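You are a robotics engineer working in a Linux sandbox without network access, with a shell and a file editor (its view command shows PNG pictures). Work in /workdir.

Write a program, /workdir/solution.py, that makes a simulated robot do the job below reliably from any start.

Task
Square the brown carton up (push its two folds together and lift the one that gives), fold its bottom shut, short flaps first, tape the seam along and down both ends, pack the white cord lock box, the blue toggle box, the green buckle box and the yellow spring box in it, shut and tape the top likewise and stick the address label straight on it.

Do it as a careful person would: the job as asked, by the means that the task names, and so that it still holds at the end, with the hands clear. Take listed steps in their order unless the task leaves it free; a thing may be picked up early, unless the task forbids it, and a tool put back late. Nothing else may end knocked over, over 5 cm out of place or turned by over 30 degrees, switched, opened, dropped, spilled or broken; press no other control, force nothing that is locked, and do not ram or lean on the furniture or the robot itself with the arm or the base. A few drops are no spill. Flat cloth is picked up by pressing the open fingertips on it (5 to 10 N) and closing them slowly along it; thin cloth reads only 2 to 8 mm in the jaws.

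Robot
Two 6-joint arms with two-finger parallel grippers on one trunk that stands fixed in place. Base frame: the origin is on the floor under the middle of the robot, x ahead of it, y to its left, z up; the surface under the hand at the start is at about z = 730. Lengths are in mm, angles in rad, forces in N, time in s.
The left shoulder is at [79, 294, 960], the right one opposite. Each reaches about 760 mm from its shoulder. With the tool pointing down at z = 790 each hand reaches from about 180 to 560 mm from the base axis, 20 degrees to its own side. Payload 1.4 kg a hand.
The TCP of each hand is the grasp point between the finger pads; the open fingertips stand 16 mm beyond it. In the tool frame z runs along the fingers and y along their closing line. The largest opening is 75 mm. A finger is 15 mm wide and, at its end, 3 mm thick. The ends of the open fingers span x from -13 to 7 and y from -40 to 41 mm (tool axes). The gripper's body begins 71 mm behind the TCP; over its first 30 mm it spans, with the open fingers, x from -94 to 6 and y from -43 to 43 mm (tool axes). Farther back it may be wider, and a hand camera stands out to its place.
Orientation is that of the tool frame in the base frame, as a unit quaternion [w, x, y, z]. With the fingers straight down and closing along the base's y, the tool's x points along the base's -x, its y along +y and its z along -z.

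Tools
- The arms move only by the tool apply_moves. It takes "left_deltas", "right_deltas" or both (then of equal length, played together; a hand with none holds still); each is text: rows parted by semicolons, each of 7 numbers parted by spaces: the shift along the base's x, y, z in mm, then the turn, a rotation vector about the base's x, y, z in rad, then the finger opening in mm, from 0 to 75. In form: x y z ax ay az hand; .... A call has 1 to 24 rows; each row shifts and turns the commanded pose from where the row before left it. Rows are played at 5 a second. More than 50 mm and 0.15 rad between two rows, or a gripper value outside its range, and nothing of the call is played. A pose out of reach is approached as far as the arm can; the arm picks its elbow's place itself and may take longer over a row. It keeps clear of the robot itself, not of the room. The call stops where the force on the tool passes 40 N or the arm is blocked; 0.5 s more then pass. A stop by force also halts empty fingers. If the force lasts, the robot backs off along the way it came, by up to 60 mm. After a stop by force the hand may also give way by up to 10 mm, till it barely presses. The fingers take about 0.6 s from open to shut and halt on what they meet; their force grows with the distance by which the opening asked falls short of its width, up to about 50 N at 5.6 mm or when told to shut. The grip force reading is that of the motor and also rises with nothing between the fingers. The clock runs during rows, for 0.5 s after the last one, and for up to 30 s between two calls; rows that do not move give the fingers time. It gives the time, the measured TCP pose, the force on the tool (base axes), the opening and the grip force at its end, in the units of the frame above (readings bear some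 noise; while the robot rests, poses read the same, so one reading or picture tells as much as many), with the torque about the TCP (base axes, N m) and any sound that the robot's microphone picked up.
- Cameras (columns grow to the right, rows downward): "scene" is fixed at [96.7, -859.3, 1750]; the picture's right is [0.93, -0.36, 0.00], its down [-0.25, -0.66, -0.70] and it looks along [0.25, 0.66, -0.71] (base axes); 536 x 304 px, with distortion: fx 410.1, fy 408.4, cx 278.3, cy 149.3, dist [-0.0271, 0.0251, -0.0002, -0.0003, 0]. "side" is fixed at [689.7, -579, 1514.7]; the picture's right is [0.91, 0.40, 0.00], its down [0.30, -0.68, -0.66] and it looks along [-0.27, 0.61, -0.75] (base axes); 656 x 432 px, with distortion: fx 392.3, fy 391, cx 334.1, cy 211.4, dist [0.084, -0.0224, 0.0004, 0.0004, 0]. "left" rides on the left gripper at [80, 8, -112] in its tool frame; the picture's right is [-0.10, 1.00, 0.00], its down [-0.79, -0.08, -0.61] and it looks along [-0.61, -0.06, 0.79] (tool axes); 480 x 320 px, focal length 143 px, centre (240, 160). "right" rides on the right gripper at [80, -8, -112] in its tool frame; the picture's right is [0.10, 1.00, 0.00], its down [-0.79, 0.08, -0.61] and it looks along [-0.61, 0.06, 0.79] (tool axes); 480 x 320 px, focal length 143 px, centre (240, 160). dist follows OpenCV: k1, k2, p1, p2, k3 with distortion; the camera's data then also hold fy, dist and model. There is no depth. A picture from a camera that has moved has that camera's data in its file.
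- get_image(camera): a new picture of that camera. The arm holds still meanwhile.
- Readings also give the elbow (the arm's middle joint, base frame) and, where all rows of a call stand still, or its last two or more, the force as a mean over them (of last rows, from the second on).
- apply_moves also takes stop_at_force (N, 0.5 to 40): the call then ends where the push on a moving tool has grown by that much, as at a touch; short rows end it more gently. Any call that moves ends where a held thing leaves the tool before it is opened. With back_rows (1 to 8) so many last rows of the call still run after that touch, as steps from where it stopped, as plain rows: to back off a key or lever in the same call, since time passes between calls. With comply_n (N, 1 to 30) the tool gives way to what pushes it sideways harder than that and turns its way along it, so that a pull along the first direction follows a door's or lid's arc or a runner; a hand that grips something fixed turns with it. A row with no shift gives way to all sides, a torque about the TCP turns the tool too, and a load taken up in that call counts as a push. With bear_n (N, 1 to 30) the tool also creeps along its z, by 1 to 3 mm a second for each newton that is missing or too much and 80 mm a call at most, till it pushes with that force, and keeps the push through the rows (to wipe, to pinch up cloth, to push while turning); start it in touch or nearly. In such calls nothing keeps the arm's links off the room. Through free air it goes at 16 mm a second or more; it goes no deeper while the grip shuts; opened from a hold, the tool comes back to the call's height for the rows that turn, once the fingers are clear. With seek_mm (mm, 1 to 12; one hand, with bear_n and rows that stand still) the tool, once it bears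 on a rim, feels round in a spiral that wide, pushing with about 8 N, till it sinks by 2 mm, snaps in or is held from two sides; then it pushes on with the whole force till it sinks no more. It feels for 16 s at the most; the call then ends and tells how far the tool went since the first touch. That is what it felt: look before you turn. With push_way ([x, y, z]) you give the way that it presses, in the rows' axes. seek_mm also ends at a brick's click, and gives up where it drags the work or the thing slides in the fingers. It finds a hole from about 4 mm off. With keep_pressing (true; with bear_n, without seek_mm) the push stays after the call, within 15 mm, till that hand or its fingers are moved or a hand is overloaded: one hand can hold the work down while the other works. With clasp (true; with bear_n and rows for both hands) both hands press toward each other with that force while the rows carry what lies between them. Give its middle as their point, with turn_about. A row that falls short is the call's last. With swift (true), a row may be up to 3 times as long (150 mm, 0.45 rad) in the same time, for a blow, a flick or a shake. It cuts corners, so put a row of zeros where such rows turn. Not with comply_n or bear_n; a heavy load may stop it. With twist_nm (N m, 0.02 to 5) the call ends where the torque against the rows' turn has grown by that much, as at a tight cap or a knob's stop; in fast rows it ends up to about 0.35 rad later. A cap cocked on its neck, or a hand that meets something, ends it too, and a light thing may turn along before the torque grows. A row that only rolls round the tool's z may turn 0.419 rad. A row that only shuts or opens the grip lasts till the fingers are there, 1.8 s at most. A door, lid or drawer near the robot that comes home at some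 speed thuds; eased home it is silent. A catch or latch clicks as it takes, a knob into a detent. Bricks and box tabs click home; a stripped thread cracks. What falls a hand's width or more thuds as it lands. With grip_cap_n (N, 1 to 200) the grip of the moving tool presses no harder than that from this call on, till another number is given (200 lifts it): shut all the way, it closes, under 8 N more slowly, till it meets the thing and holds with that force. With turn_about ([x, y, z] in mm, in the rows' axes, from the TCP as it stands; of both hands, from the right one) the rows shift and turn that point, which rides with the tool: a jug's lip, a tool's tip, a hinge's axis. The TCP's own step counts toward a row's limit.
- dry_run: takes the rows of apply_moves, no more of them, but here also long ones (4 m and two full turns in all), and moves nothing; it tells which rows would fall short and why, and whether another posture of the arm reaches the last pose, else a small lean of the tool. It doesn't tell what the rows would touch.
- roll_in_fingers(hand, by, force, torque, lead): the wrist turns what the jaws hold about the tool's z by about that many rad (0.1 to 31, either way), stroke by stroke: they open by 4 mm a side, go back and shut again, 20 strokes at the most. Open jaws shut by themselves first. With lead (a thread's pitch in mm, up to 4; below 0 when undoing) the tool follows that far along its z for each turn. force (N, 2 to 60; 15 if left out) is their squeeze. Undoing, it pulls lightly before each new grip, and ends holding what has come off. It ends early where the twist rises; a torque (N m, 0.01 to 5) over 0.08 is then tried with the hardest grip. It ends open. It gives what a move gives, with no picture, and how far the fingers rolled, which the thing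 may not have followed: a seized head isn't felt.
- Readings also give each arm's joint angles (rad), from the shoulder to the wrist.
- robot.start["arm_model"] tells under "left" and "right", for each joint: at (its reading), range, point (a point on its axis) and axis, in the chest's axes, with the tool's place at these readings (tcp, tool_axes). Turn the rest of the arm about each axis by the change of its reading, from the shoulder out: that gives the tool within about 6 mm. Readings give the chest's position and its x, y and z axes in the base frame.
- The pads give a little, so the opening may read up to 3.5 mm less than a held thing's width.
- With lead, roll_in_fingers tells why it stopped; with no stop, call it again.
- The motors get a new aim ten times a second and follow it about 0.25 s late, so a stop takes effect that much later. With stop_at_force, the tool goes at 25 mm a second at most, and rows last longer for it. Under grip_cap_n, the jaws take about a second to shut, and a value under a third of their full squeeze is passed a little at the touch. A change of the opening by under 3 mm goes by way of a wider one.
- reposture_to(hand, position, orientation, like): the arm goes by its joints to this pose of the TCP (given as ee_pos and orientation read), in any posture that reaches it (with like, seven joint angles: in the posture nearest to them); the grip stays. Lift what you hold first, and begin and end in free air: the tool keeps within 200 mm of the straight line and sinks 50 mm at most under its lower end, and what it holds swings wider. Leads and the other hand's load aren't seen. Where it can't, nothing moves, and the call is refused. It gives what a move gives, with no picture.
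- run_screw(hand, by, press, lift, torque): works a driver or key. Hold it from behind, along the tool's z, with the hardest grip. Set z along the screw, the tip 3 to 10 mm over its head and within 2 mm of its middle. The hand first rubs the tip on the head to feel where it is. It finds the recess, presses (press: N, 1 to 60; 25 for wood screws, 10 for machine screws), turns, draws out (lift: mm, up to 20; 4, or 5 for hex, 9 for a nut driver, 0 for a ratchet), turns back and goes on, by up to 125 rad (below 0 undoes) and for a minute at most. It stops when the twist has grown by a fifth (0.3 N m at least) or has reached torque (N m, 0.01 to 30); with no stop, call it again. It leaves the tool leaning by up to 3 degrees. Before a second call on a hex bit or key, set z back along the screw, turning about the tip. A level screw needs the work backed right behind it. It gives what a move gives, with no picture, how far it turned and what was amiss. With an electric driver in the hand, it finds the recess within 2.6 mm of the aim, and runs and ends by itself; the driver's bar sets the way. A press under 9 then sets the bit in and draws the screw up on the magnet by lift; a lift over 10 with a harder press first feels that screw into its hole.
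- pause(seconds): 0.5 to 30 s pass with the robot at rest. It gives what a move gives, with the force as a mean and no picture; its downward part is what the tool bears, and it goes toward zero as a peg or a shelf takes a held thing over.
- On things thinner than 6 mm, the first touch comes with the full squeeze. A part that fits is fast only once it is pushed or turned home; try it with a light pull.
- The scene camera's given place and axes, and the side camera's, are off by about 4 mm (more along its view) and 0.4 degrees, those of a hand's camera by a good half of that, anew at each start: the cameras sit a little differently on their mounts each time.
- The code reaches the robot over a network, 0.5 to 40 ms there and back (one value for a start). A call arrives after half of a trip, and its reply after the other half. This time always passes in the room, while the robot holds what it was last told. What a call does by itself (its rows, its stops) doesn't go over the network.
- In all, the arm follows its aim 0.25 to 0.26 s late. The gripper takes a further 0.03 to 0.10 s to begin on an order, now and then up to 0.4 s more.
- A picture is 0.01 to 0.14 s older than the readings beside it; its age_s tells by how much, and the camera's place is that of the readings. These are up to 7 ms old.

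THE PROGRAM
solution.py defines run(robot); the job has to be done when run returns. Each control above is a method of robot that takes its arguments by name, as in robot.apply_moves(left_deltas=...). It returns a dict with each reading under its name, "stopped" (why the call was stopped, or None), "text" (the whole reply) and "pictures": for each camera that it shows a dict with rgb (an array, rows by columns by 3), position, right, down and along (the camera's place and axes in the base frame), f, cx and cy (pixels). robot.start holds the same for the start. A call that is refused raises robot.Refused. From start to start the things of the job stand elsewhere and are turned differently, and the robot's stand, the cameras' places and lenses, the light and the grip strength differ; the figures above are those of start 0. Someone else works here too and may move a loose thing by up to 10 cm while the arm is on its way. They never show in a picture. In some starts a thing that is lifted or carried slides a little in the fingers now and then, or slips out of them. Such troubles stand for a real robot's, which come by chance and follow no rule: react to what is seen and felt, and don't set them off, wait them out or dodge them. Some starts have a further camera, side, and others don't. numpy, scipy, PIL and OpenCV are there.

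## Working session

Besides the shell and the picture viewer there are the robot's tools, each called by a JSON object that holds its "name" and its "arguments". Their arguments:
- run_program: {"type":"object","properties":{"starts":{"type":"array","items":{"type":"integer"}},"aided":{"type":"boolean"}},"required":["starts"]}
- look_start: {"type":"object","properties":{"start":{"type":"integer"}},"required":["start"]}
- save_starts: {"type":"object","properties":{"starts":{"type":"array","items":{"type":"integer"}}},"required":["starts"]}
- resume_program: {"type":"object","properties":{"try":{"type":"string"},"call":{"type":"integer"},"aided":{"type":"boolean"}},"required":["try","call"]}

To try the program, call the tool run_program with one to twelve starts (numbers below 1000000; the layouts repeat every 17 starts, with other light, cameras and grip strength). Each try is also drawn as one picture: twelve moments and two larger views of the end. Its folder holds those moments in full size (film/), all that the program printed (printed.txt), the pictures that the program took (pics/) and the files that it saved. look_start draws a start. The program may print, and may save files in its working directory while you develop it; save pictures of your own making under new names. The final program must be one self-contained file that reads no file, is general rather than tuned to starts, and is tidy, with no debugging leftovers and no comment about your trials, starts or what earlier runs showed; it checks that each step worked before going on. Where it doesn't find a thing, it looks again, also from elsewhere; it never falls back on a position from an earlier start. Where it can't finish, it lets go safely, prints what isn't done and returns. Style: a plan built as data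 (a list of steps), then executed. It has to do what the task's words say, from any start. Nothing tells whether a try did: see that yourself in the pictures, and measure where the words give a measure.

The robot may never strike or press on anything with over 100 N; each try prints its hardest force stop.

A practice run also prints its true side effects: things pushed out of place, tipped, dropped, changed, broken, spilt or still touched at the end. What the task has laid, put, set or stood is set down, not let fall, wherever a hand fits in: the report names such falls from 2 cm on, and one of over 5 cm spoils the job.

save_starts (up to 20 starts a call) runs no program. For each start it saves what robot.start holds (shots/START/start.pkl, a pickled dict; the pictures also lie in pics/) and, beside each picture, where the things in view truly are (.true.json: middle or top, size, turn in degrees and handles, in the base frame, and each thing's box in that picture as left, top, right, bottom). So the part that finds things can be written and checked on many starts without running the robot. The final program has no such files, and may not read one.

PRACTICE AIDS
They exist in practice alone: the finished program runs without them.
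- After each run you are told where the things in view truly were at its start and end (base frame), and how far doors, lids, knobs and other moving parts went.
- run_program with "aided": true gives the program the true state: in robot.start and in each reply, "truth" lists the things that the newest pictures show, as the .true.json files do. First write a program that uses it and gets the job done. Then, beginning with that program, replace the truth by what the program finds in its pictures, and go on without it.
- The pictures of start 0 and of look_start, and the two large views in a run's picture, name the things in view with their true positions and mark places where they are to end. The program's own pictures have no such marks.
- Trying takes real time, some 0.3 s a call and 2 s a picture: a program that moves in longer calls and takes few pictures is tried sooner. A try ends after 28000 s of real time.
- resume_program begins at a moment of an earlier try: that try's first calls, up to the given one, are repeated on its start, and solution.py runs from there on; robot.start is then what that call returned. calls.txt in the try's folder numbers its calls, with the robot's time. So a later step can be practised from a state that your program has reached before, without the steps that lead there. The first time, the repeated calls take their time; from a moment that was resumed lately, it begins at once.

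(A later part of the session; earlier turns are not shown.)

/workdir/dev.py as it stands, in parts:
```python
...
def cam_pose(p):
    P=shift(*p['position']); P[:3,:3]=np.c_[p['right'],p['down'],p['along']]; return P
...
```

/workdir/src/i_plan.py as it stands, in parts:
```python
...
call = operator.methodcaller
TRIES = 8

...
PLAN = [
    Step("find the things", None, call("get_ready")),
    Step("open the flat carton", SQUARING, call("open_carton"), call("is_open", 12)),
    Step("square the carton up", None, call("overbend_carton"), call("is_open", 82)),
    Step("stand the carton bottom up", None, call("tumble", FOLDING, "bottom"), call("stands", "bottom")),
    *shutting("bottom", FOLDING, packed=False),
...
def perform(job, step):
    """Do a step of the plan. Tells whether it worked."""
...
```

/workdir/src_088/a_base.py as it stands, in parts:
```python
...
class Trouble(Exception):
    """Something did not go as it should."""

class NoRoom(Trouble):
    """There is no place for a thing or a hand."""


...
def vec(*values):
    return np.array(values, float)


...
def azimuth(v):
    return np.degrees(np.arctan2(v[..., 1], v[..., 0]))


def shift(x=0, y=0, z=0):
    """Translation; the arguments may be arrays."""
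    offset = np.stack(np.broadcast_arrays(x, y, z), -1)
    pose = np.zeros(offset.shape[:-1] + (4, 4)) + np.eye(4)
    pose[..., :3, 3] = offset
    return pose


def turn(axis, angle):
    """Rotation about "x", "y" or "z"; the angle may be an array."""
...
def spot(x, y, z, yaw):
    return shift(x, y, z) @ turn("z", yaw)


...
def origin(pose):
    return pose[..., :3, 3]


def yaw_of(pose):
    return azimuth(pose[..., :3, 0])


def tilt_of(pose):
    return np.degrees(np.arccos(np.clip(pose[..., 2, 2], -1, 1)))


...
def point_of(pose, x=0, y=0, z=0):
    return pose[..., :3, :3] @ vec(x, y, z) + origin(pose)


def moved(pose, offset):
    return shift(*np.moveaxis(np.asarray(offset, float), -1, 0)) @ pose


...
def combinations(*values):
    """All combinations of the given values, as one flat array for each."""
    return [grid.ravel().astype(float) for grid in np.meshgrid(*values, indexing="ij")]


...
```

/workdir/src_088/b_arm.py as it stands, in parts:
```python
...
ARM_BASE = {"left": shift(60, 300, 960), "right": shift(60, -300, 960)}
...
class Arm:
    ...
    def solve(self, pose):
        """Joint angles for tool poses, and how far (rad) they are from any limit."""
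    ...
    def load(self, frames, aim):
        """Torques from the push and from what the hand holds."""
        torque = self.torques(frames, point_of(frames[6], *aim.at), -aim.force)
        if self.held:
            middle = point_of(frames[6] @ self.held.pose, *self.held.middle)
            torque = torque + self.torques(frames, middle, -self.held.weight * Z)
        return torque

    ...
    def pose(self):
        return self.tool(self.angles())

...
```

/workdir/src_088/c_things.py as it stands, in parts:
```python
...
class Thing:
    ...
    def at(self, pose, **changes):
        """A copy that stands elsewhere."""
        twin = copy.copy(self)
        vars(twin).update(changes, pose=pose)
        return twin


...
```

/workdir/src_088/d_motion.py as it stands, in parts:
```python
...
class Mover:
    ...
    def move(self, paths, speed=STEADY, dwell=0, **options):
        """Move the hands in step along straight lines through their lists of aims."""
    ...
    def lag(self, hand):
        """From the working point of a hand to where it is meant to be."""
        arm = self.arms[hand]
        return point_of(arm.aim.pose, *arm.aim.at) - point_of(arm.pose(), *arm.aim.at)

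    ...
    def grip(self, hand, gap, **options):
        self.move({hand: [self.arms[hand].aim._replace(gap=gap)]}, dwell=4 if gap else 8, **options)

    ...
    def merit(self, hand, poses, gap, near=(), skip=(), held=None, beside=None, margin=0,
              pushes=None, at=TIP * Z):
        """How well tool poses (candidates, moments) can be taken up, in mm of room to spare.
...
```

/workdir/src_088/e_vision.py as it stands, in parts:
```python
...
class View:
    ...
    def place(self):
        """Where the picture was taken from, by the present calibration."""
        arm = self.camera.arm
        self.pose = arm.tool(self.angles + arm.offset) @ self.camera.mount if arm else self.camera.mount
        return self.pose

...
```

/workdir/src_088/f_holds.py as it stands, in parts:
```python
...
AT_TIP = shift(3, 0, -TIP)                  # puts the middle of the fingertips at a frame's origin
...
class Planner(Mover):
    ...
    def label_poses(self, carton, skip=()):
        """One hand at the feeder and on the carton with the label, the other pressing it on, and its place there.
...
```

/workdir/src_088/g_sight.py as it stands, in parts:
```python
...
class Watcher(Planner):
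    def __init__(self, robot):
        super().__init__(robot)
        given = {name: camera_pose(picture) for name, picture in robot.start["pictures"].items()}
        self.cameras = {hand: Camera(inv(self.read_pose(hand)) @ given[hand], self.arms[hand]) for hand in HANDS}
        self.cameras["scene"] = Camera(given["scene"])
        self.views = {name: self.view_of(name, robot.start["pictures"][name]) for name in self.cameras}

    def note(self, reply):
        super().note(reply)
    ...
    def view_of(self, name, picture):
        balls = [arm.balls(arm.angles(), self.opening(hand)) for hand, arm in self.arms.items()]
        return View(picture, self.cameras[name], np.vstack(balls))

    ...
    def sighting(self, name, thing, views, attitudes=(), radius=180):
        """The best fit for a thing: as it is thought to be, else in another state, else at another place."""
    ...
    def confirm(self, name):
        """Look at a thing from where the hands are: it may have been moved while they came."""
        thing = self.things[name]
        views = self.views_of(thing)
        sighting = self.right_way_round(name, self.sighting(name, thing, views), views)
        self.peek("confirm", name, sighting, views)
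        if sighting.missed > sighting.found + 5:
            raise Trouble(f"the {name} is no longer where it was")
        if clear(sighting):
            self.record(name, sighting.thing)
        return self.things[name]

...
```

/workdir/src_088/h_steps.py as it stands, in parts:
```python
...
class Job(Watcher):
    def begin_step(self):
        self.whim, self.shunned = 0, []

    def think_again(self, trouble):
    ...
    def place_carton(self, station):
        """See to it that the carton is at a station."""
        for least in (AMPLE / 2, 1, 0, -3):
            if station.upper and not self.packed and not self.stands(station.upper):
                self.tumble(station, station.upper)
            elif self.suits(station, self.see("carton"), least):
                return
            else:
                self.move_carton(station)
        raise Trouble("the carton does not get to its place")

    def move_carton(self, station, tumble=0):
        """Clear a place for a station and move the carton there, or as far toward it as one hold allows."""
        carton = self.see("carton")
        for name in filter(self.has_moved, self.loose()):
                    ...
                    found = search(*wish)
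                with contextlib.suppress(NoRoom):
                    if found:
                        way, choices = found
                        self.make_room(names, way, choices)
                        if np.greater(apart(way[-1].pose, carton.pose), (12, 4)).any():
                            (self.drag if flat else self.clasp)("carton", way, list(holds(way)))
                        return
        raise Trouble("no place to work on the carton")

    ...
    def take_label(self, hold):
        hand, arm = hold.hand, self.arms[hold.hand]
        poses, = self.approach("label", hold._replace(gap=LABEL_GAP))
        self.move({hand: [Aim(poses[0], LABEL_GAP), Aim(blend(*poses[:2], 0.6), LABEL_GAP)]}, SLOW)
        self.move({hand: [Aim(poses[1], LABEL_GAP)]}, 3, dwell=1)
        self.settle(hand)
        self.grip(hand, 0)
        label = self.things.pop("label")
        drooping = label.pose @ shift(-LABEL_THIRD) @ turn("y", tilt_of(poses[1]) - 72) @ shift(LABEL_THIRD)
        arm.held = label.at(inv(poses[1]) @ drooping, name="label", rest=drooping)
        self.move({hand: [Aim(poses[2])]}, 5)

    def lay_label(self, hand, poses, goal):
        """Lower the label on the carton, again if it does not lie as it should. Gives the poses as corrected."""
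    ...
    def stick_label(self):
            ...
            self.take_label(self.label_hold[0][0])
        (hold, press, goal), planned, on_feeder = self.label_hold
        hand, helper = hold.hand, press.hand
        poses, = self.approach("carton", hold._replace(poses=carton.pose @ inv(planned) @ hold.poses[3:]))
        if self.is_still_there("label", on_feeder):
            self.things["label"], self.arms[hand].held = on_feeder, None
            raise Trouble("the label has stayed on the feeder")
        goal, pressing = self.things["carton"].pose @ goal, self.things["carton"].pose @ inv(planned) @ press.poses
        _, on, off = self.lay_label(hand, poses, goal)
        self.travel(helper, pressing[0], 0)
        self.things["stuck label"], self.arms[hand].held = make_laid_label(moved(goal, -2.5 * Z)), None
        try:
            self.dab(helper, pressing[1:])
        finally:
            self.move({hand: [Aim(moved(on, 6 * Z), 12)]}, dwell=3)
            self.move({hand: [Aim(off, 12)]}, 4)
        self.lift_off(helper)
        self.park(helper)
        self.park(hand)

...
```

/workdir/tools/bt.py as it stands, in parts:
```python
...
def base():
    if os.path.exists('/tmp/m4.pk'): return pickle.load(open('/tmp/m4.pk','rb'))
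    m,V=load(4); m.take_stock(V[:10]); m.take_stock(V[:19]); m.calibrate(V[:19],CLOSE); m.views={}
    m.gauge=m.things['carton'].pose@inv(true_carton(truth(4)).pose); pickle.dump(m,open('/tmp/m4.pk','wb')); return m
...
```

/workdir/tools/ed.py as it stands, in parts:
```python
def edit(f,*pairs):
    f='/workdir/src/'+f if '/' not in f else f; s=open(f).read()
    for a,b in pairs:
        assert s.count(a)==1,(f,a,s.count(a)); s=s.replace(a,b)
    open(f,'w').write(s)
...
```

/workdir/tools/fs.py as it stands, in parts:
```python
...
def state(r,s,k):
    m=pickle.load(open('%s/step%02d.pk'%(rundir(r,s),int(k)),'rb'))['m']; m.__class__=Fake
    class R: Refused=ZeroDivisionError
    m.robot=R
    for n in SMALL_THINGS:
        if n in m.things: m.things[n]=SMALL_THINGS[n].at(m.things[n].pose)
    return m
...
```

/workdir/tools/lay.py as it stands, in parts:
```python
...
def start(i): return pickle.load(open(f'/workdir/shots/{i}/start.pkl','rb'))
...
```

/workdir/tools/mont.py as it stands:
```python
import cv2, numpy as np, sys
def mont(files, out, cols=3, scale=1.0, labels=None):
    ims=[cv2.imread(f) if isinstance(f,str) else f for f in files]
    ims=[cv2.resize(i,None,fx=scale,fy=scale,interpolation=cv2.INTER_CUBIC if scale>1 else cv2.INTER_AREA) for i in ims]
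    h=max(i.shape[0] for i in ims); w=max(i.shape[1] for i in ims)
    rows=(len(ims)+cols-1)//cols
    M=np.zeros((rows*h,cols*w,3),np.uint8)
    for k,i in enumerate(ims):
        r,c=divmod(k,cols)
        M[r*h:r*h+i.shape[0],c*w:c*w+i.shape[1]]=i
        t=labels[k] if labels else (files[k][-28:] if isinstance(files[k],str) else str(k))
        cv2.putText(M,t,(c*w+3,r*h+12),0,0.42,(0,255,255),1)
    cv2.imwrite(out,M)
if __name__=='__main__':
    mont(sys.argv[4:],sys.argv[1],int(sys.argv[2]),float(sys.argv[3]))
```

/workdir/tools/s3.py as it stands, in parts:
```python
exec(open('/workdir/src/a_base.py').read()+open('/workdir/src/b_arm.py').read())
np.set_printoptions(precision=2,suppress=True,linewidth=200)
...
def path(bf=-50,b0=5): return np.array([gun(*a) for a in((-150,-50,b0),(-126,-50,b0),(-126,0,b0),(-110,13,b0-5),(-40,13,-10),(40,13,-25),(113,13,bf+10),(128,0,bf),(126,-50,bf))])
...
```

View /workdir/v/m1.png

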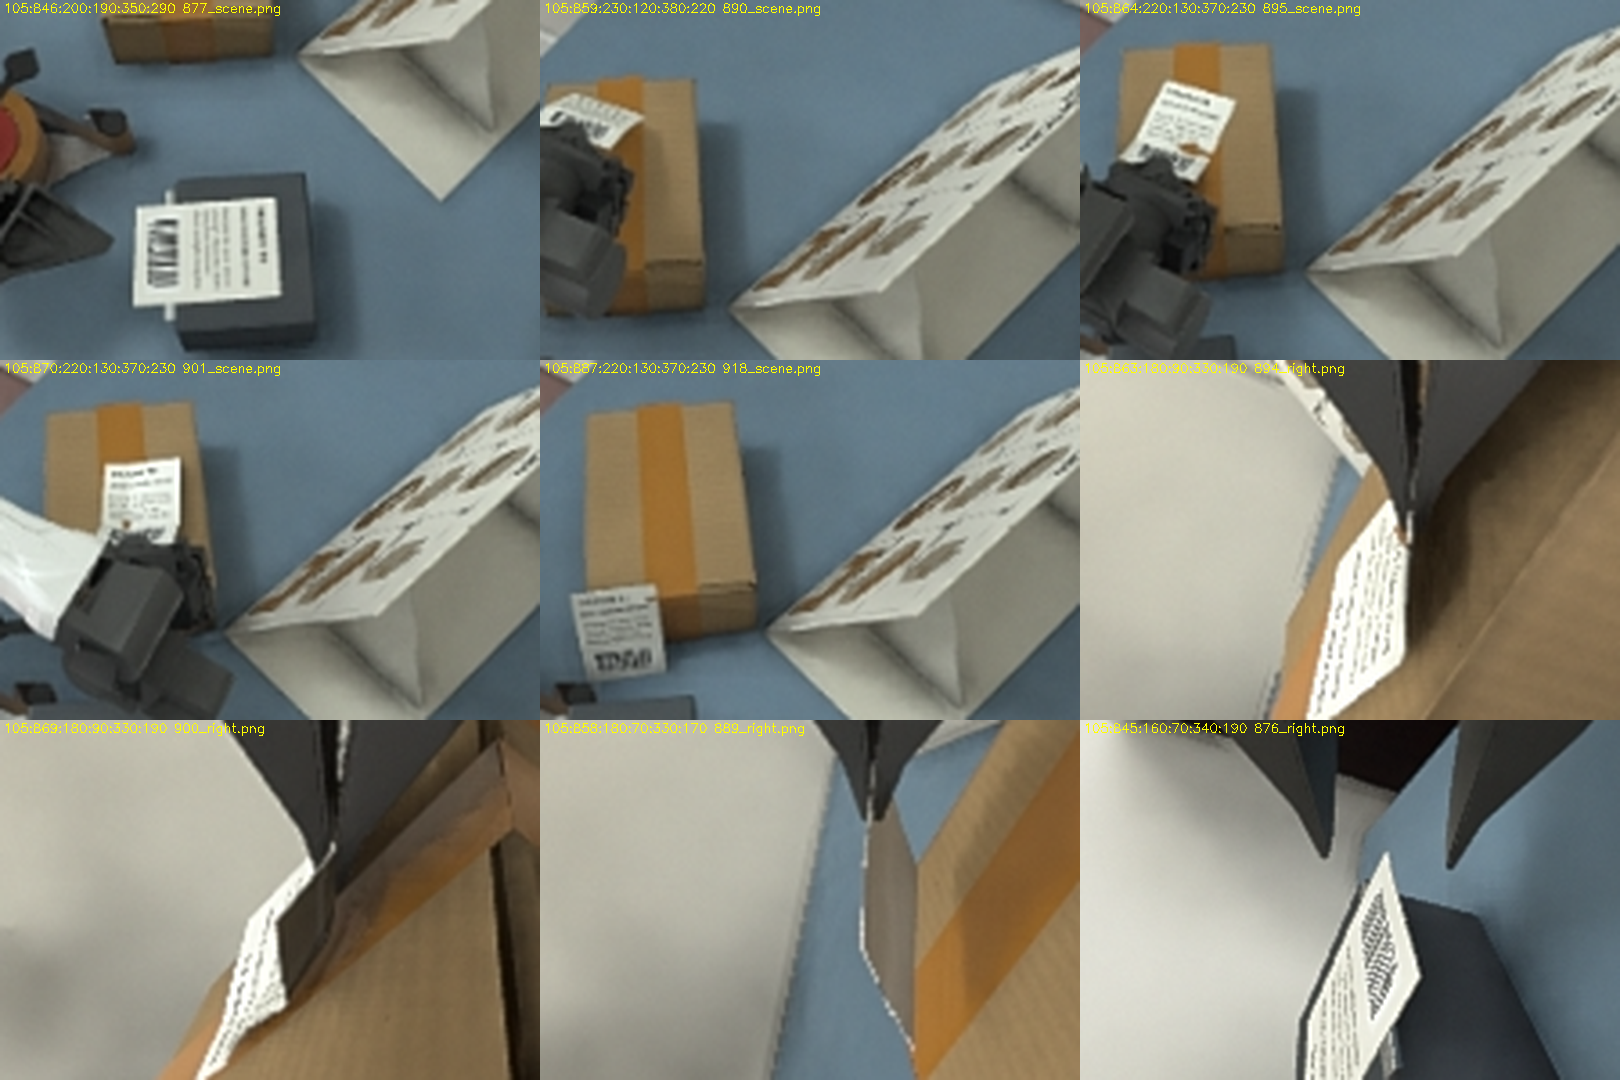

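View /workdir/runs/088_start104/film.png

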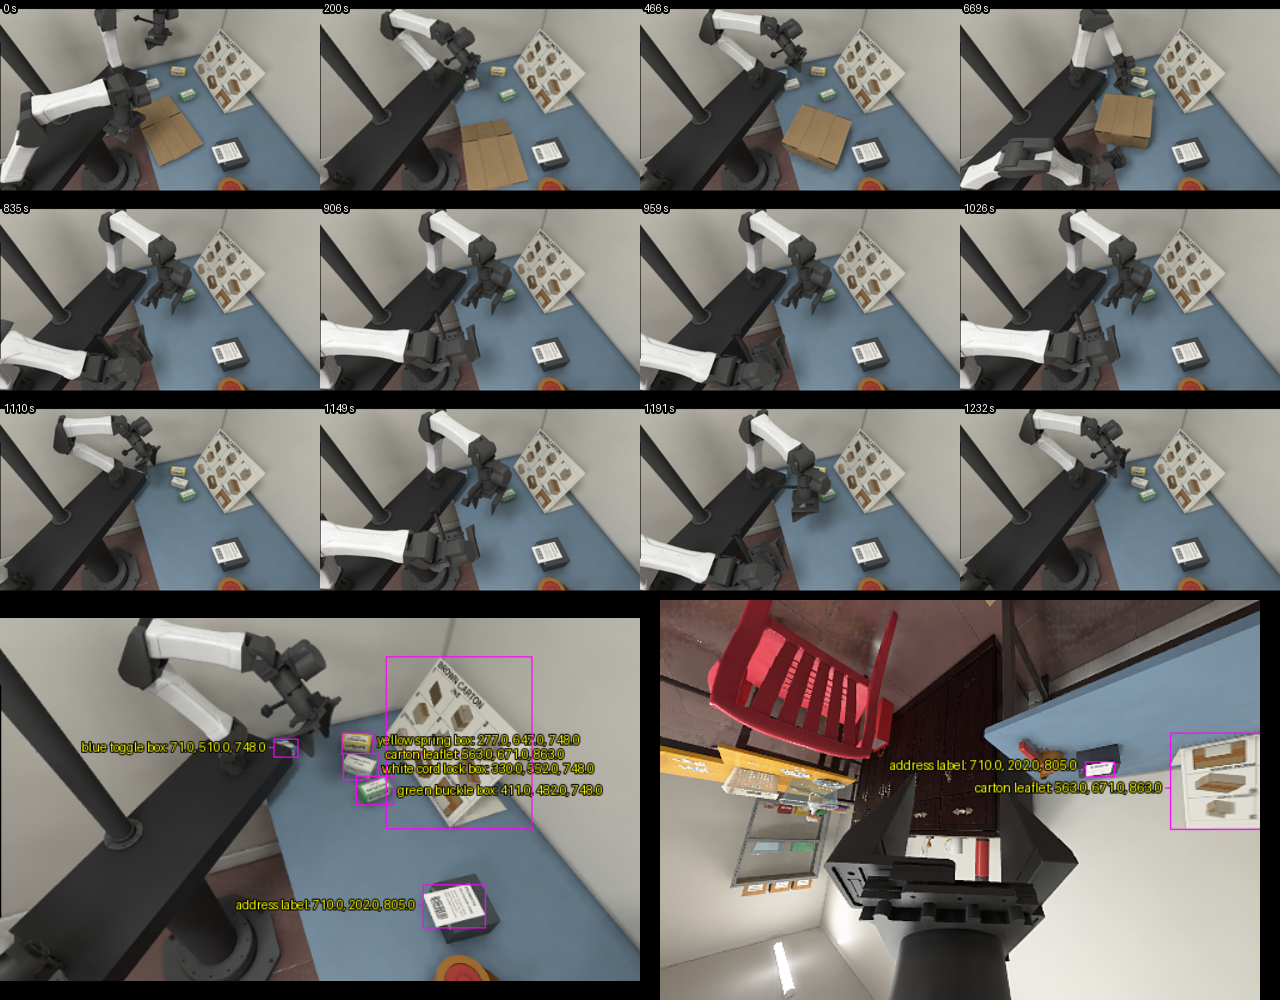

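```bash
cd /workdir; sed -n 28,42p src/a_base.py; grep -n "held" src/b_arm.py; grep -n "def make_label" -A22 src/c_things.py; grep -n "weight" src/c_things.py; python - <<'E'
import sys; sys.path.insert(0,'tools')
from ed import edit
edit('g_sight.py',
('''        self.views = {name: self.view_of(name, robot.start["pictures"][name]) for name in self.cameras}
''','''        self.views = {name: self.view_of(name, robot.start["pictures"][name]) for name in self.cameras}
        self.missed_at = {}                 # the place at which a close look last failed to show a thing
'''),
('''        """Look at a thing from where the hands are: it may have been moved while they came."""
''','''        """Look at a thing from where the hands are: it may have been moved while they came.

        If it was missed at this place before and has been seen there since, the view from here is to blame.
        """
'''),
('''        if sighting.missed > sighting.found + 5:
            raise Trouble(f"the {name} is no longer where it was")
''','''        if sighting.missed > sighting.found + 5 and norm(origin(thing.pose) - self.missed_at.get(name, 0)) > 8:
            self.missed_at[name] = origin(thing.pose)
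            raise Trouble(f"the {name} is no longer where it was")
'''))
edit('h_steps.py',
('''        self.whim, self.shunned = 0, []
''','''        self.whim, self.shunned, self.missed_at = 0, [], {}
'''),
('''        """See to it that the carton is at a station."""
''','''        """See to it that the carton is at a station. If it cannot be moved, less will do where it is."""
'''),
('''            else:
                self.move_carton(station)
        raise''','''            else:
                try:
                    self.move_carton(station)
                except NoPlace:
                    self.shunned = []
        raise'''),
('raise Trouble("no place to work on the carton")','raise NoPlace("no place to work on the carton")'),
('''        self.grip(hand, 0)
        label = self.things.pop("label")
''','''        label = self.things.pop("label")
'''),
('''rest=drooping)
        self.move(''','''rest=drooping)
        self.grip(hand, 0)
        self.move('''))
edit('i_plan.py',('TRIES = 8','TRIES = 12'))
edit('a_base.py',('class NoRoom(','''class NoPlace(Trouble):
    """The carton cannot be moved to any better place."""


class NoRoom('''))
E
cat > /tmp/r116.py <<'E'
import sys; sys.path[:0]=['/workdir','/workdir/tools']
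from fs import *
S.TRIES=2
m=state(87,82,23); c=m.things['carton']
m.things['carton']=k=c.at(spot(548,-47,origin(c.pose)[2],137)); m.things['gun']=m.things['gun'].at(spot(456,-389,origin(m.things['gun'].pose)[2],76))
for k in range(23,27):
    t0=time.time(); print(' [%d]'%k,perform(m,PLAN[k]),round(time.time()-t0),flush=True)
E
cat > /tmp/r105.py <<'E'
import sys; sys.path[:0]=['/workdir','/workdir/tools']
from fs import *
m=state(86,54,24); c=m.things['carton']; m.begin_step()
m.things['carton']=k=c.at(spot(446,-60,origin(c.pose)[2],129)); m.things['gun']=m.things['gun'].at(spot(401,-377,origin(m.things['gun'].pose)[2],72))
hold,press,goal=m.label_poses(k); print(hold.hand,hold.merit,press.merit,origin(goal),yaw_of(goal), 'cam',origin(hold.poses[4]@m.cameras['right'].mount),(hold.poses[4]@m.cameras['right'].mount)[:3,2].round(2).tolist(), origin(hold.poses[0]@m.cameras['right'].mount))
arm=m.arms['right']; g=k.pose@goal@shift(-39)
for a in (-25,-15,0,8,15,25,30):
    P=g@turn('z',a)@inv(g)@hold.poses[3:]
    print(a,m.merit('right',P[None],12,near=[[k]]*3,skip=('carton','label','feeder')),arm.solve(P[1])[0].round(2).tolist(),origin(P[1]@m.cameras['right'].mount))
E
(timeout 150 python /tmp/r116.py > /tmp/a1 2>&1 &) ; timeout 40 python /tmp/r105.py; grep -h -c "laid label" runs/08[3-7]_start*/log.txt | sort | uniq -c; sed -n 20,110p src/b_arm.py; cat /tmp/a1
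```

```text
class Trouble(Exception):
    """Something did not go as it should."""


class NoRoom(Trouble):
    """There is no place for a thing or a hand."""


class NoWay(Trouble):
    """An arm cannot get to a pose."""


# ---------------------------------------------------------------------------
# Geometry
67:        self.held = None                    # a Thing whose pose is in the tool frame
71:        twin.held = thing
122:        if self.held:
123:            middle = point_of(frames[6] @ self.held.pose, *self.held.middle)
124:            torque = torque + self.torques(frames, middle, -self.held.weight * Z)
167:    def balls(self, q, gap, held=None):
172:        if held:
173:            parts.append(carry_balls(frames[6] @ held.pose, held.balls))
298:def make_label():
299-    """The label as it lies on the feeder, from which it sticks out toward -x."""
300-    shape = [block(-LABEL_HALF, LABEL_HALF)]
301-    balls = [[x, y, 0, 8] for x in (-50, -25, 0, 25, 50) for y in (-32, 0, 32)]
302-    rim = ring(72, 49, 0, 7)
303-    return Thing(shift(z=TABLE + FEEDER_HEIGHT), shape, balls, patches=[(("white",), shape)],
304-                 marks=[(("white",), ring(50, 31, 0)), (("dark", "table"), rim[rim[:, 0] > -10])])
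305-
306-
307-def make_laid_label(pose, rise=0):
308-    """The label on the carton. The third by which it is held rises at some angle."""
309-    shape = [block(LABEL_HALF * vec(-1 / 3, -1, -1), LABEL_HALF),
310-             block(LABEL_HALF * vec(-2 / 3, -1, -1), LABEL_HALF * vec(0, 1, 1), shift(-LABEL_THIRD / 2) @ turn("y", rise))]
311-    return Thing(pose, [], patches=[(("white", "grey"), shape)], marks=[(("white", "grey"), ring(50, 31, 0))])
312-
313-
314-def make_feeder(label_pose):
315-    return Thing(label_pose, [block((-32, -58, -FEEDER_HEIGHT), (84, 58, -1))])
316-
317-
318-def make_stand():
319-    """The instruction card; the frame is on the table under the middle of its lower edge."""
320-    card = [block((0, -210, 0), (2, 210, 304), turn("y", 30))]
50:    def __init__(self, pose, shape, balls=(), weight=0, middle=(0, 0, 0), patches=(), marks=(), core=(), falls=()):
52:        self.balls, self.weight, self.middle = np.array(balls, float), weight, vec(*middle)
130:        super().__init__(pose, [], weight=CARTON_WEIGHT)
170:        return contents + (own - contents) * CARTON_WEIGHT / self.weight
right 22.855846405029297 25.296804381303843 [ 0.  32.  50.2] -5.826060613281686e-16 cam [ 350.  -221.3  883.7] [0.68, 0.66, -0.32] [ 459.6 -259.2  879.4]
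-25 [23.4] [0.11, 0.61, 2.28, -0.58, 0.78, 1.02] [ 312.1 -170.5  883.7]
-15 [23.4] [0.09, 0.66, 2.11, -0.3, 0.65, 0.81] [ 324.6 -192.8  883.7]
0 [23.4] [0.08, 0.8, 1.76, 0.27, 0.51, 0.37] [ 350.  -221.3  883.7]
8 [22.1] [0.09, 0.91, 1.52, 0.64, 0.48, 0.1] [ 366.4 -233.5  883.7]
15 [0.3] [0.1, 1.04, 1.27, 0.98, 0.49, -0.14] [ 382.  -242.3  883.7]
25 [-151.2] [0.13, 1.27, 0.82, 1.46, 0.52, -0.44] [ 405.8 -251.3  883.7]
30 [-161.1] [0.14, 1.48, 0.41, 1.77, 0.55, -0.57] [ 418.3 -254.3  883.7]
     16 0
     26 1
      6 2
TIP = 16                                                # fingertips beyond the TCP
TIP_CORNERS = np.array([[x, y, TIP] for x in (-11, 5) for y in (-3, 3)], float)
SHUT_FINGERS = np.array([[x, side * np.interp(z, (-42, -15, TIP), (20, 8, 3)), z]
                         for z in range(TIP, -41, -4) for side in (-1, 1)
                         for x in (6, np.interp(z, (-40, 0, TIP), (-58, -18, -12)))])
OPEN = 75

# The bulk of an arm as balls: x, y, z, radius.
LINK_BALLS = {
    1: [[0, 0, z, 42] for z in (0, 66, 132, 198, 264)],
    2: [[-35, 0, 15, 44]] + [[-60, 0, z, 37] for z in (50, 100, 150, 200)],
    3: [[0, 0, 0, 40], [0, 0, 38, 34], [0, 0, 74, 35], [-45, 0, 74, 35], [-72, 0, 74, 35]],
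}
PALM_BALLS = ([[x, y, -80, 19] for x in (-76, -44, -10) for y in (-26, 26)]
              + [[-44, 0, -105, 32], [-44, 0, -135, 32], [-78, 0, -100, 18], [-8, 0, -72, 18]]
              + [[x, 0, -124, 9] for x in (0, 20, 40, 60)] + [[86, 0, -122, 22]])
FINGER_BALLS = ([[x, 17, -62, 17] for x in (-80, -56, -32, -7)]
                + [[x, 9, -40, 13] for x in (-52, -28, -4)]
                + [[x, 5, -20, 9] for x in (-30, -15, 0)]
                + [[x, 3, -3, 6] for x in (-15, 1)] + [[x, 1.5, 12, 4] for x in (-8, 2)])
BODY_BALLS = sum(map(len, LINK_BALLS.values())) + len(PALM_BALLS) + 2 * (len(FINGER_BALLS) - 4)

# Where the tool is to be, its opening, and the force that it is to exert at a point of its own.
Aim = collections.namedtuple("Aim", "pose gap force at", defaults=(0, np.zeros(3), vec(0, 0, TIP)))

# A commanded pose, the one to rest on if the call ends there (friction holds the arm), and the opening.
Order = collections.namedtuple("Order", "pose rest gap")


def hand_balls(gap):
    """The balls of a hand in the tool frame; the fingertips come last."""
    fingers = [[x, side * (y + gap / 2), z, r] for x, y, z, r in FINGER_BALLS for side in (-1, 1)]
    return np.array(PALM_BALLS + fingers, float)


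class Arm:
    def __init__(self, hand):
        self.hand = hand
        self.signs = np.where([1, 0, 0, 0, 1, 1], SIGN[hand], 1)
        self.base = ARM_BASE[hand]          # where the arm truly stands
        self.offset = np.zeros(6)           # true joint angles less their readings
        self.mount = None                   # the camera in the tool frame
        self.reading = None
        self.command = None                 # the pose that the robot was last told
        self.sure = False                   # whether that pose is known exactly
        self.lead = np.zeros(6)             # how far the command runs ahead, against friction
        self.aim = Aim(None, OPEN)
        self.held = None                    # a Thing whose pose is in the tool frame

    def holding(self, thing):
        twin = copy.copy(self)
        twin.held = thing
        return twin

    def frames(self, q):
        """The frames of the six links and of the tool."""
        angles = np.degrees(q - vec(0, 0, 0, 0, np.pi / 2, 0)) * self.signs
        frames = [self.base]
        for k, axis in enumerate(JOINT_AXES):
            link = turn(axis, angles[..., k])
            link[..., :3, 3] = LINKS[k]
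            frames.append(frames[-1] @ link)
        return frames[1:] + [frames[-1] @ shift(*WRIST_TO_TCP)]

    def tool(self, q):
        return self.frames(q)[-1]

    def told(self, q):
        """The pose that the robot, with its own model, takes these joint angles for."""
        q = np.clip(q, JOINT_LOW + 0.005, JOINT_HIGH - 0.005)
        return ARM_BASE[self.hand] @ inv(self.base) @ self.tool(q)

    def solve(self, pose):
        """Joint angles for tool poses, and how far (rad) they are from any limit."""
        pose = inv(self.base) @ pose
        wrist = point_of(pose, *-WRIST_TO_TCP)
        swing = azimuth(wrist)
        local = turn("z", -swing) @ pose
        pitch = (np.arctan2(local[..., 0, 2], local[..., 2, 2]) + 0.5) % (2 * np.pi) - 0.5
        out = norm(wrist[..., :2], axis=-1) - LINKS[1, 0] - LINKS[4, 2] * np.sin(pitch)
        up = wrist[..., 2] - LINKS[4, 2] * np.cos(pitch)
        span, upper, fore = np.hypot(out, up), norm(LINKS[2]), norm(LINKS[3])
        bend = np.arccos(np.clip((span ** 2 - upper ** 2 - fore ** 2) / (2 * upper * fore), -1, 1))
        shoulder = np.arctan2(out, up) - np.arctan2(fore * np.sin(bend), upper + fore * np.cos(bend))
        elbow = bend - np.arctan2(LINKS[3, 0], LINKS[3, 2])
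        q = self.signs * np.stack([np.radians(swing), shoulder, elbow, pitch - shoulder - elbow,
                                   -np.arcsin(np.clip(local[..., 1, 2], -1, 1)),
                                   np.arctan2(local[..., 1, 0], local[..., 1, 1])], -1)
        q[..., 4] += np.pi / 2
        spare = np.minimum(q - self.offset - JOINT_LOW, JOINT_HIGH - q + self.offset).min(-1)
        return q, np.minimum(spare, (upper + fore - span - 6) / 200)
```

```bash
cd /workdir; grep -n "def merit" -A32 src/d_motion.py; grep -n "^JOINT" src/b_arm.py; grep -n "def combinations" -A5 src/a_base.py; cat >> /tmp/r105.py <<'E'
print('alternatives')
for a in (15,20,25,30,35):
    P=g@turn('z',a)@inv(g)@hold.poses[3:]
    rise,along=combinations((0,6,12),(0,15,-15,30,-30))
    s=np.sign(P[1][2,1])
    Q=moved(P@inv(AT_TIP)@turn('x',s*rise)[:,None]@AT_TIP, (along[:,None]*g[:3,0])[:,None])
    print(a,tilt_of(Q[0,1]).round(),tilt_of(Q[-1,1]).round(),arm.solve(Q)[1].min(1).round(2).tolist())
    print('   ',m.merit('right',Q,12,near=[[k]]*3,skip=('carton','label')).round().tolist())
E
timeout 40 python /tmp/r105.py | sed -n '/alternatives/,$p'; cat /tmp/a1
```

```text
264:    def merit(self, hand, poses, gap, near=(), skip=(), held=None, beside=None, margin=0,
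265-              pushes=None, at=TIP * Z):
266-        """How well tool poses (candidates, moments) can be taken up, in mm of room to spare.
267-
268-        near: for each moment, the things that the fingertips work on; the rest of the hand
269-        only has to miss those, by the margin. beside: balls of the other arm. pushes: for each
270-        moment, the force to exert at a point of the tool. Above 0 a candidate will do.
271-        """
272-        arm = self.arms[hand].holding(held)
273-        q, spare = arm.solve(poses)
274-        score = np.minimum(120 * (spare.min(-1) - 0.04), 30)
275-        fit = (score > 0) & (abs(np.diff(q, axis=1)) < 2).all((1, 2))
276-        score[~fit] -= 100
277-        if not fit.any():
278-            return score
279-        balls = arm.balls(q[fit], gap, held)[..., 1:, :]
280-        room = (block_distance(balls[..., :3], self.obstacles(skip)) - balls[..., 3]).min((1, 2)) - 4
281-        if beside is not None:
282-            room = np.minimum(room, ball_distance(balls, beside).min(-1) - 2)
283-        body = balls[..., :BODY_BALLS - 1, :]
284-        for k, things in enumerate(near):
285-            blocks = [b for thing in things for b in thing.blocks()]
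286-            gaps = block_distance(body[:, k, :, :3], blocks) - body[:, k, :, 3]
287-            room = np.minimum(room, np.interp(gaps.min(-1) - margin, (-12, -2, 6), (-80, 19, 30)))
288-        score[fit] = np.minimum(score[fit], room)
289-        fit = score > -20
290-        if pushes is not None and fit.any():
291-            score[fit] = np.minimum(score[fit], pushing_merit(arm, Aim(poses[fit], gap, pushes, at), beside))
292-        return score
293-
294-
295-def pushing_merit(arm, aims, beside):
296-    """Whether an arm is strong enough, and the robot will accept the commands that lie beyond its poses."""
9:JOINT_AXES = "zyyyxz"
11:JOINT_LOW = vec(-2.52, -1.48, 0.09, -1.48, 0.09, -2.0)
12:JOINT_HIGH = vec(2.96, 2.0, 2.99, 1.48, 3.05, 2.0)
152:def combinations(*values):
153-    """All combinations of the given values, as one flat array for each."""
154-    return [grid.ravel().astype(float) for grid in np.meshgrid(*values, indexing="ij")]
155-
156-
157-def block(low, high, pose=np.eye(4)):
alternatives
15 118.0 130.0 [0.04, 0.1, -0.12, 0.16, -0.26, 0.07, 0.13, 0.01, 0.18, -0.2, 0.09, 0.14, 0.03, 0.19, -0.07]
    [0.0, 8.0, -120.0, 15.0, -135.0, 4.0, 10.0, -103.0, 17.0, -129.0, 6.0, 12.0, -101.0, 18.0, -114.0]
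20 118.0 130.0 [-0.29, -0.17, -0.32, 0.02, -0.36, -0.23, -0.01, -0.26, 0.07, -0.28, -0.07, 0.04, -0.21, 0.09, -0.23]
    [-140.0, -125.0, -144.0, -103.0, -147.0, -132.0, -106.0, -136.0, 3.0, -139.0, -113.0, -100.0, -130.0, 6.0, -133.0]
25 118.0 130.0 [-0.39, -0.36, -0.42, -0.32, -0.44, -0.31, -0.28, -0.34, -0.26, -0.36, -0.26, -0.23, -0.28, -0.09, -0.3]
    [-151.0, -147.0, -155.0, -143.0, -158.0, -142.0, -139.0, -145.0, -136.0, -148.0, -136.0, -133.0, -138.0, -115.0, -141.0]
30 118.0 130.0 [-0.47, -0.44, -0.5, -0.41, -0.6, -0.39, -0.36, -0.41, -0.33, -0.52, -0.32, -0.3, -0.34, -0.28, -0.36]
    [-161.0, -158.0, -165.0, -154.0, -176.0, -151.0, -148.0, -154.0, -145.0, -167.0, -143.0, -141.0, -146.0, -138.0, -148.0]
35 118.0 130.0 [-0.62, -0.52, -0.65, -0.49, -0.67, -0.5, -0.43, -0.57, -0.41, -0.59, -0.38, -0.36, -0.5, -0.34, -0.52]
    [-180.0, -167.0, -183.0, -164.0, -186.0, -165.0, -156.0, -173.0, -154.0, -176.0, -150.0, -148.0, -165.0, -145.0, -167.0]
```

```bash
cd /workdir; python - <<'E'
import sys; sys.path.insert(0,'tools')
from ed import edit
edit('h_steps.py',
('''        _, on, off = self.lay_label(hand, poses, goal)
''','''        _, on, off = self.lay_label(hand, poses, goal)
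        stray = -self.lag(hand) * vec(1, 1, 0)
        if norm(stray) > 15:                # the wrist is at its limit: press where the label has come to lie
            goal, pressing = moved(goal, stray), moved(pressing, stray)
'''))
E
cat > /tmp/tip.py <<'E'
import sys,json; sys.path[:0]=['/workdir','/workdir/tools']
from fs import *
m=state(86,54,24); M=m.cameras['right'].given
for f in ('894','900'):
    T=cam_pose(json.load(open('/workdir/runs/088_start105/pics/%s_right.json'%f)))@inv(M)
    print(f,'tip in carton frame',point_of(inv(spot(446,-58,777,129))@T,0,0,16),'heading',azimuth(T[:3,2]).round(),'tilt',tilt_of(T).round(),'q',m.arms['right'].solve(m.arms['right'].base@inv(ARM_BASE['right'])@T)[0].round(2).tolist())
E
python /tmp/tip.py; for i in $(seq 50); do pgrep -f r116.py >/dev/null || break; sleep 2; done; cat /tmp/a1
```

```text
894 tip in carton frame [-25.6  39.6  50.5] heading 96.0 tilt 119.0 q [0.1, 0.88, 1.51, 0.76, 0.5, -0.06]
900 tip in carton frame [-52.6  -5.9  51.8] heading 107.0 tilt 120.0 q [0.14, 1.37, 0.48, 1.56, 0.54, -0.67]
 (merit 2) [23] True 33
 gun>480,-435/55 >520,60/59 [24] True 46
 [25] True 0
 gun>595,-354/-8 [26] True 0
```

```bash
cd /workdir; ls runs/088_start115/film; cat > /tmp/e.py <<'E'
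import sys,json,glob,os; sys.path[:0]=['/workdir/tools']
import numpy as np
from mont import mont
from PIL import Image
C={107:(459,60),110:(423,55),111:(430,-66),112:(490,60),113:(423,56),115:(435,61),118:(438,57)}
ims=[];names=[]
def crop(f,p,half):
    j=json.load(open(f[:-3]+'json')); d=np.array(p)-j['position']; z=d@j['along']
    if z<60: return None
    u,v=j['cx']+j['f']*(d@j['right'])/z,j['cy']+j['f']*(d@j['down'])/z; r=half*j['f']/z
    im=Image.open(f).convert('RGB').crop((int(u-r),int(v-.75*r),int(u+r),int(v+.75*r))).resize((320,240),Image.LANCZOS)
    return np.array(im if 'scene' in f else im.rotate(180))[...,::-1].copy()
for s,c in C.items():
    for cam in ('scene','left','right'):
        f=sorted(glob.glob('runs/088_start%d/pics/*_%s.png'%(s,cam)),key=lambda f:int(os.path.basename(f).split('_')[0]))[-1]
        im=crop(f,(*c,790),190 if cam=='scene' else 230); ims.append(im if im is not None else np.zeros((240,320,3),np.uint8)); names.append('%d %s'%(s,cam))
mont(ims,'v/m1.png',6,1.0,names)
E
python /tmp/e.py; cat tools/all.sh; T=100 tools/all.sh 9 3
```

```text
00_0s.png
01_550s.png
02_943s.png
03_1085s.png
04_1176s.png
05_1317s.png
06_1466s.png
07_1509s.png
08_1567s.png
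09_1657s.png
10_1739s.png
11_1775s.png
#!/bin/bash
# dry run of the given layouts, two at a time
export OMP_NUM_THREADS=1; cd /workdir
echo ${@:-$(seq 0 16)} | tr ' ' '\n' | xargs -P2 -I{} sh -c 'timeout ${T:-200} python -u tools/fake.py {} > /tmp/fake{}.txt 2>&1'
for i in ${@:-$(seq 0 16)}; do cut -c1-900 /tmp/fake$i.txt | tail -6; done
LAYOUT 9: [0] drag-car>420,-135/80 >400,-55/85 [5] gun>390,-390/75 >430,-60/124 >460,0/45 >439,-44/-44 [10] >425,-19/89 >425,-20/90 >375,15/100 blu>320,330/25 [15] [20] >430,-59/124 >459,-44/52 >470,-45/-52 >430,60/80 [25] gun>436,-411/-18 cpu 40 sim 1042
LAYOUT 3: [0] drag-car>420,-135/90 >400,35/100 [5] gun>390,-390/75 >430,-59/123 >460,0/45 >440,-45/-44 [10] >425,-19/89 >425,-20/90 >375,15/100 [15] yel>380,375/0 [20] >430,-59/124 >459,-44/52 >440,-45/-38 >430,59/69 [25] gun>405,-441/-9 cpu 42 sim 1043
```

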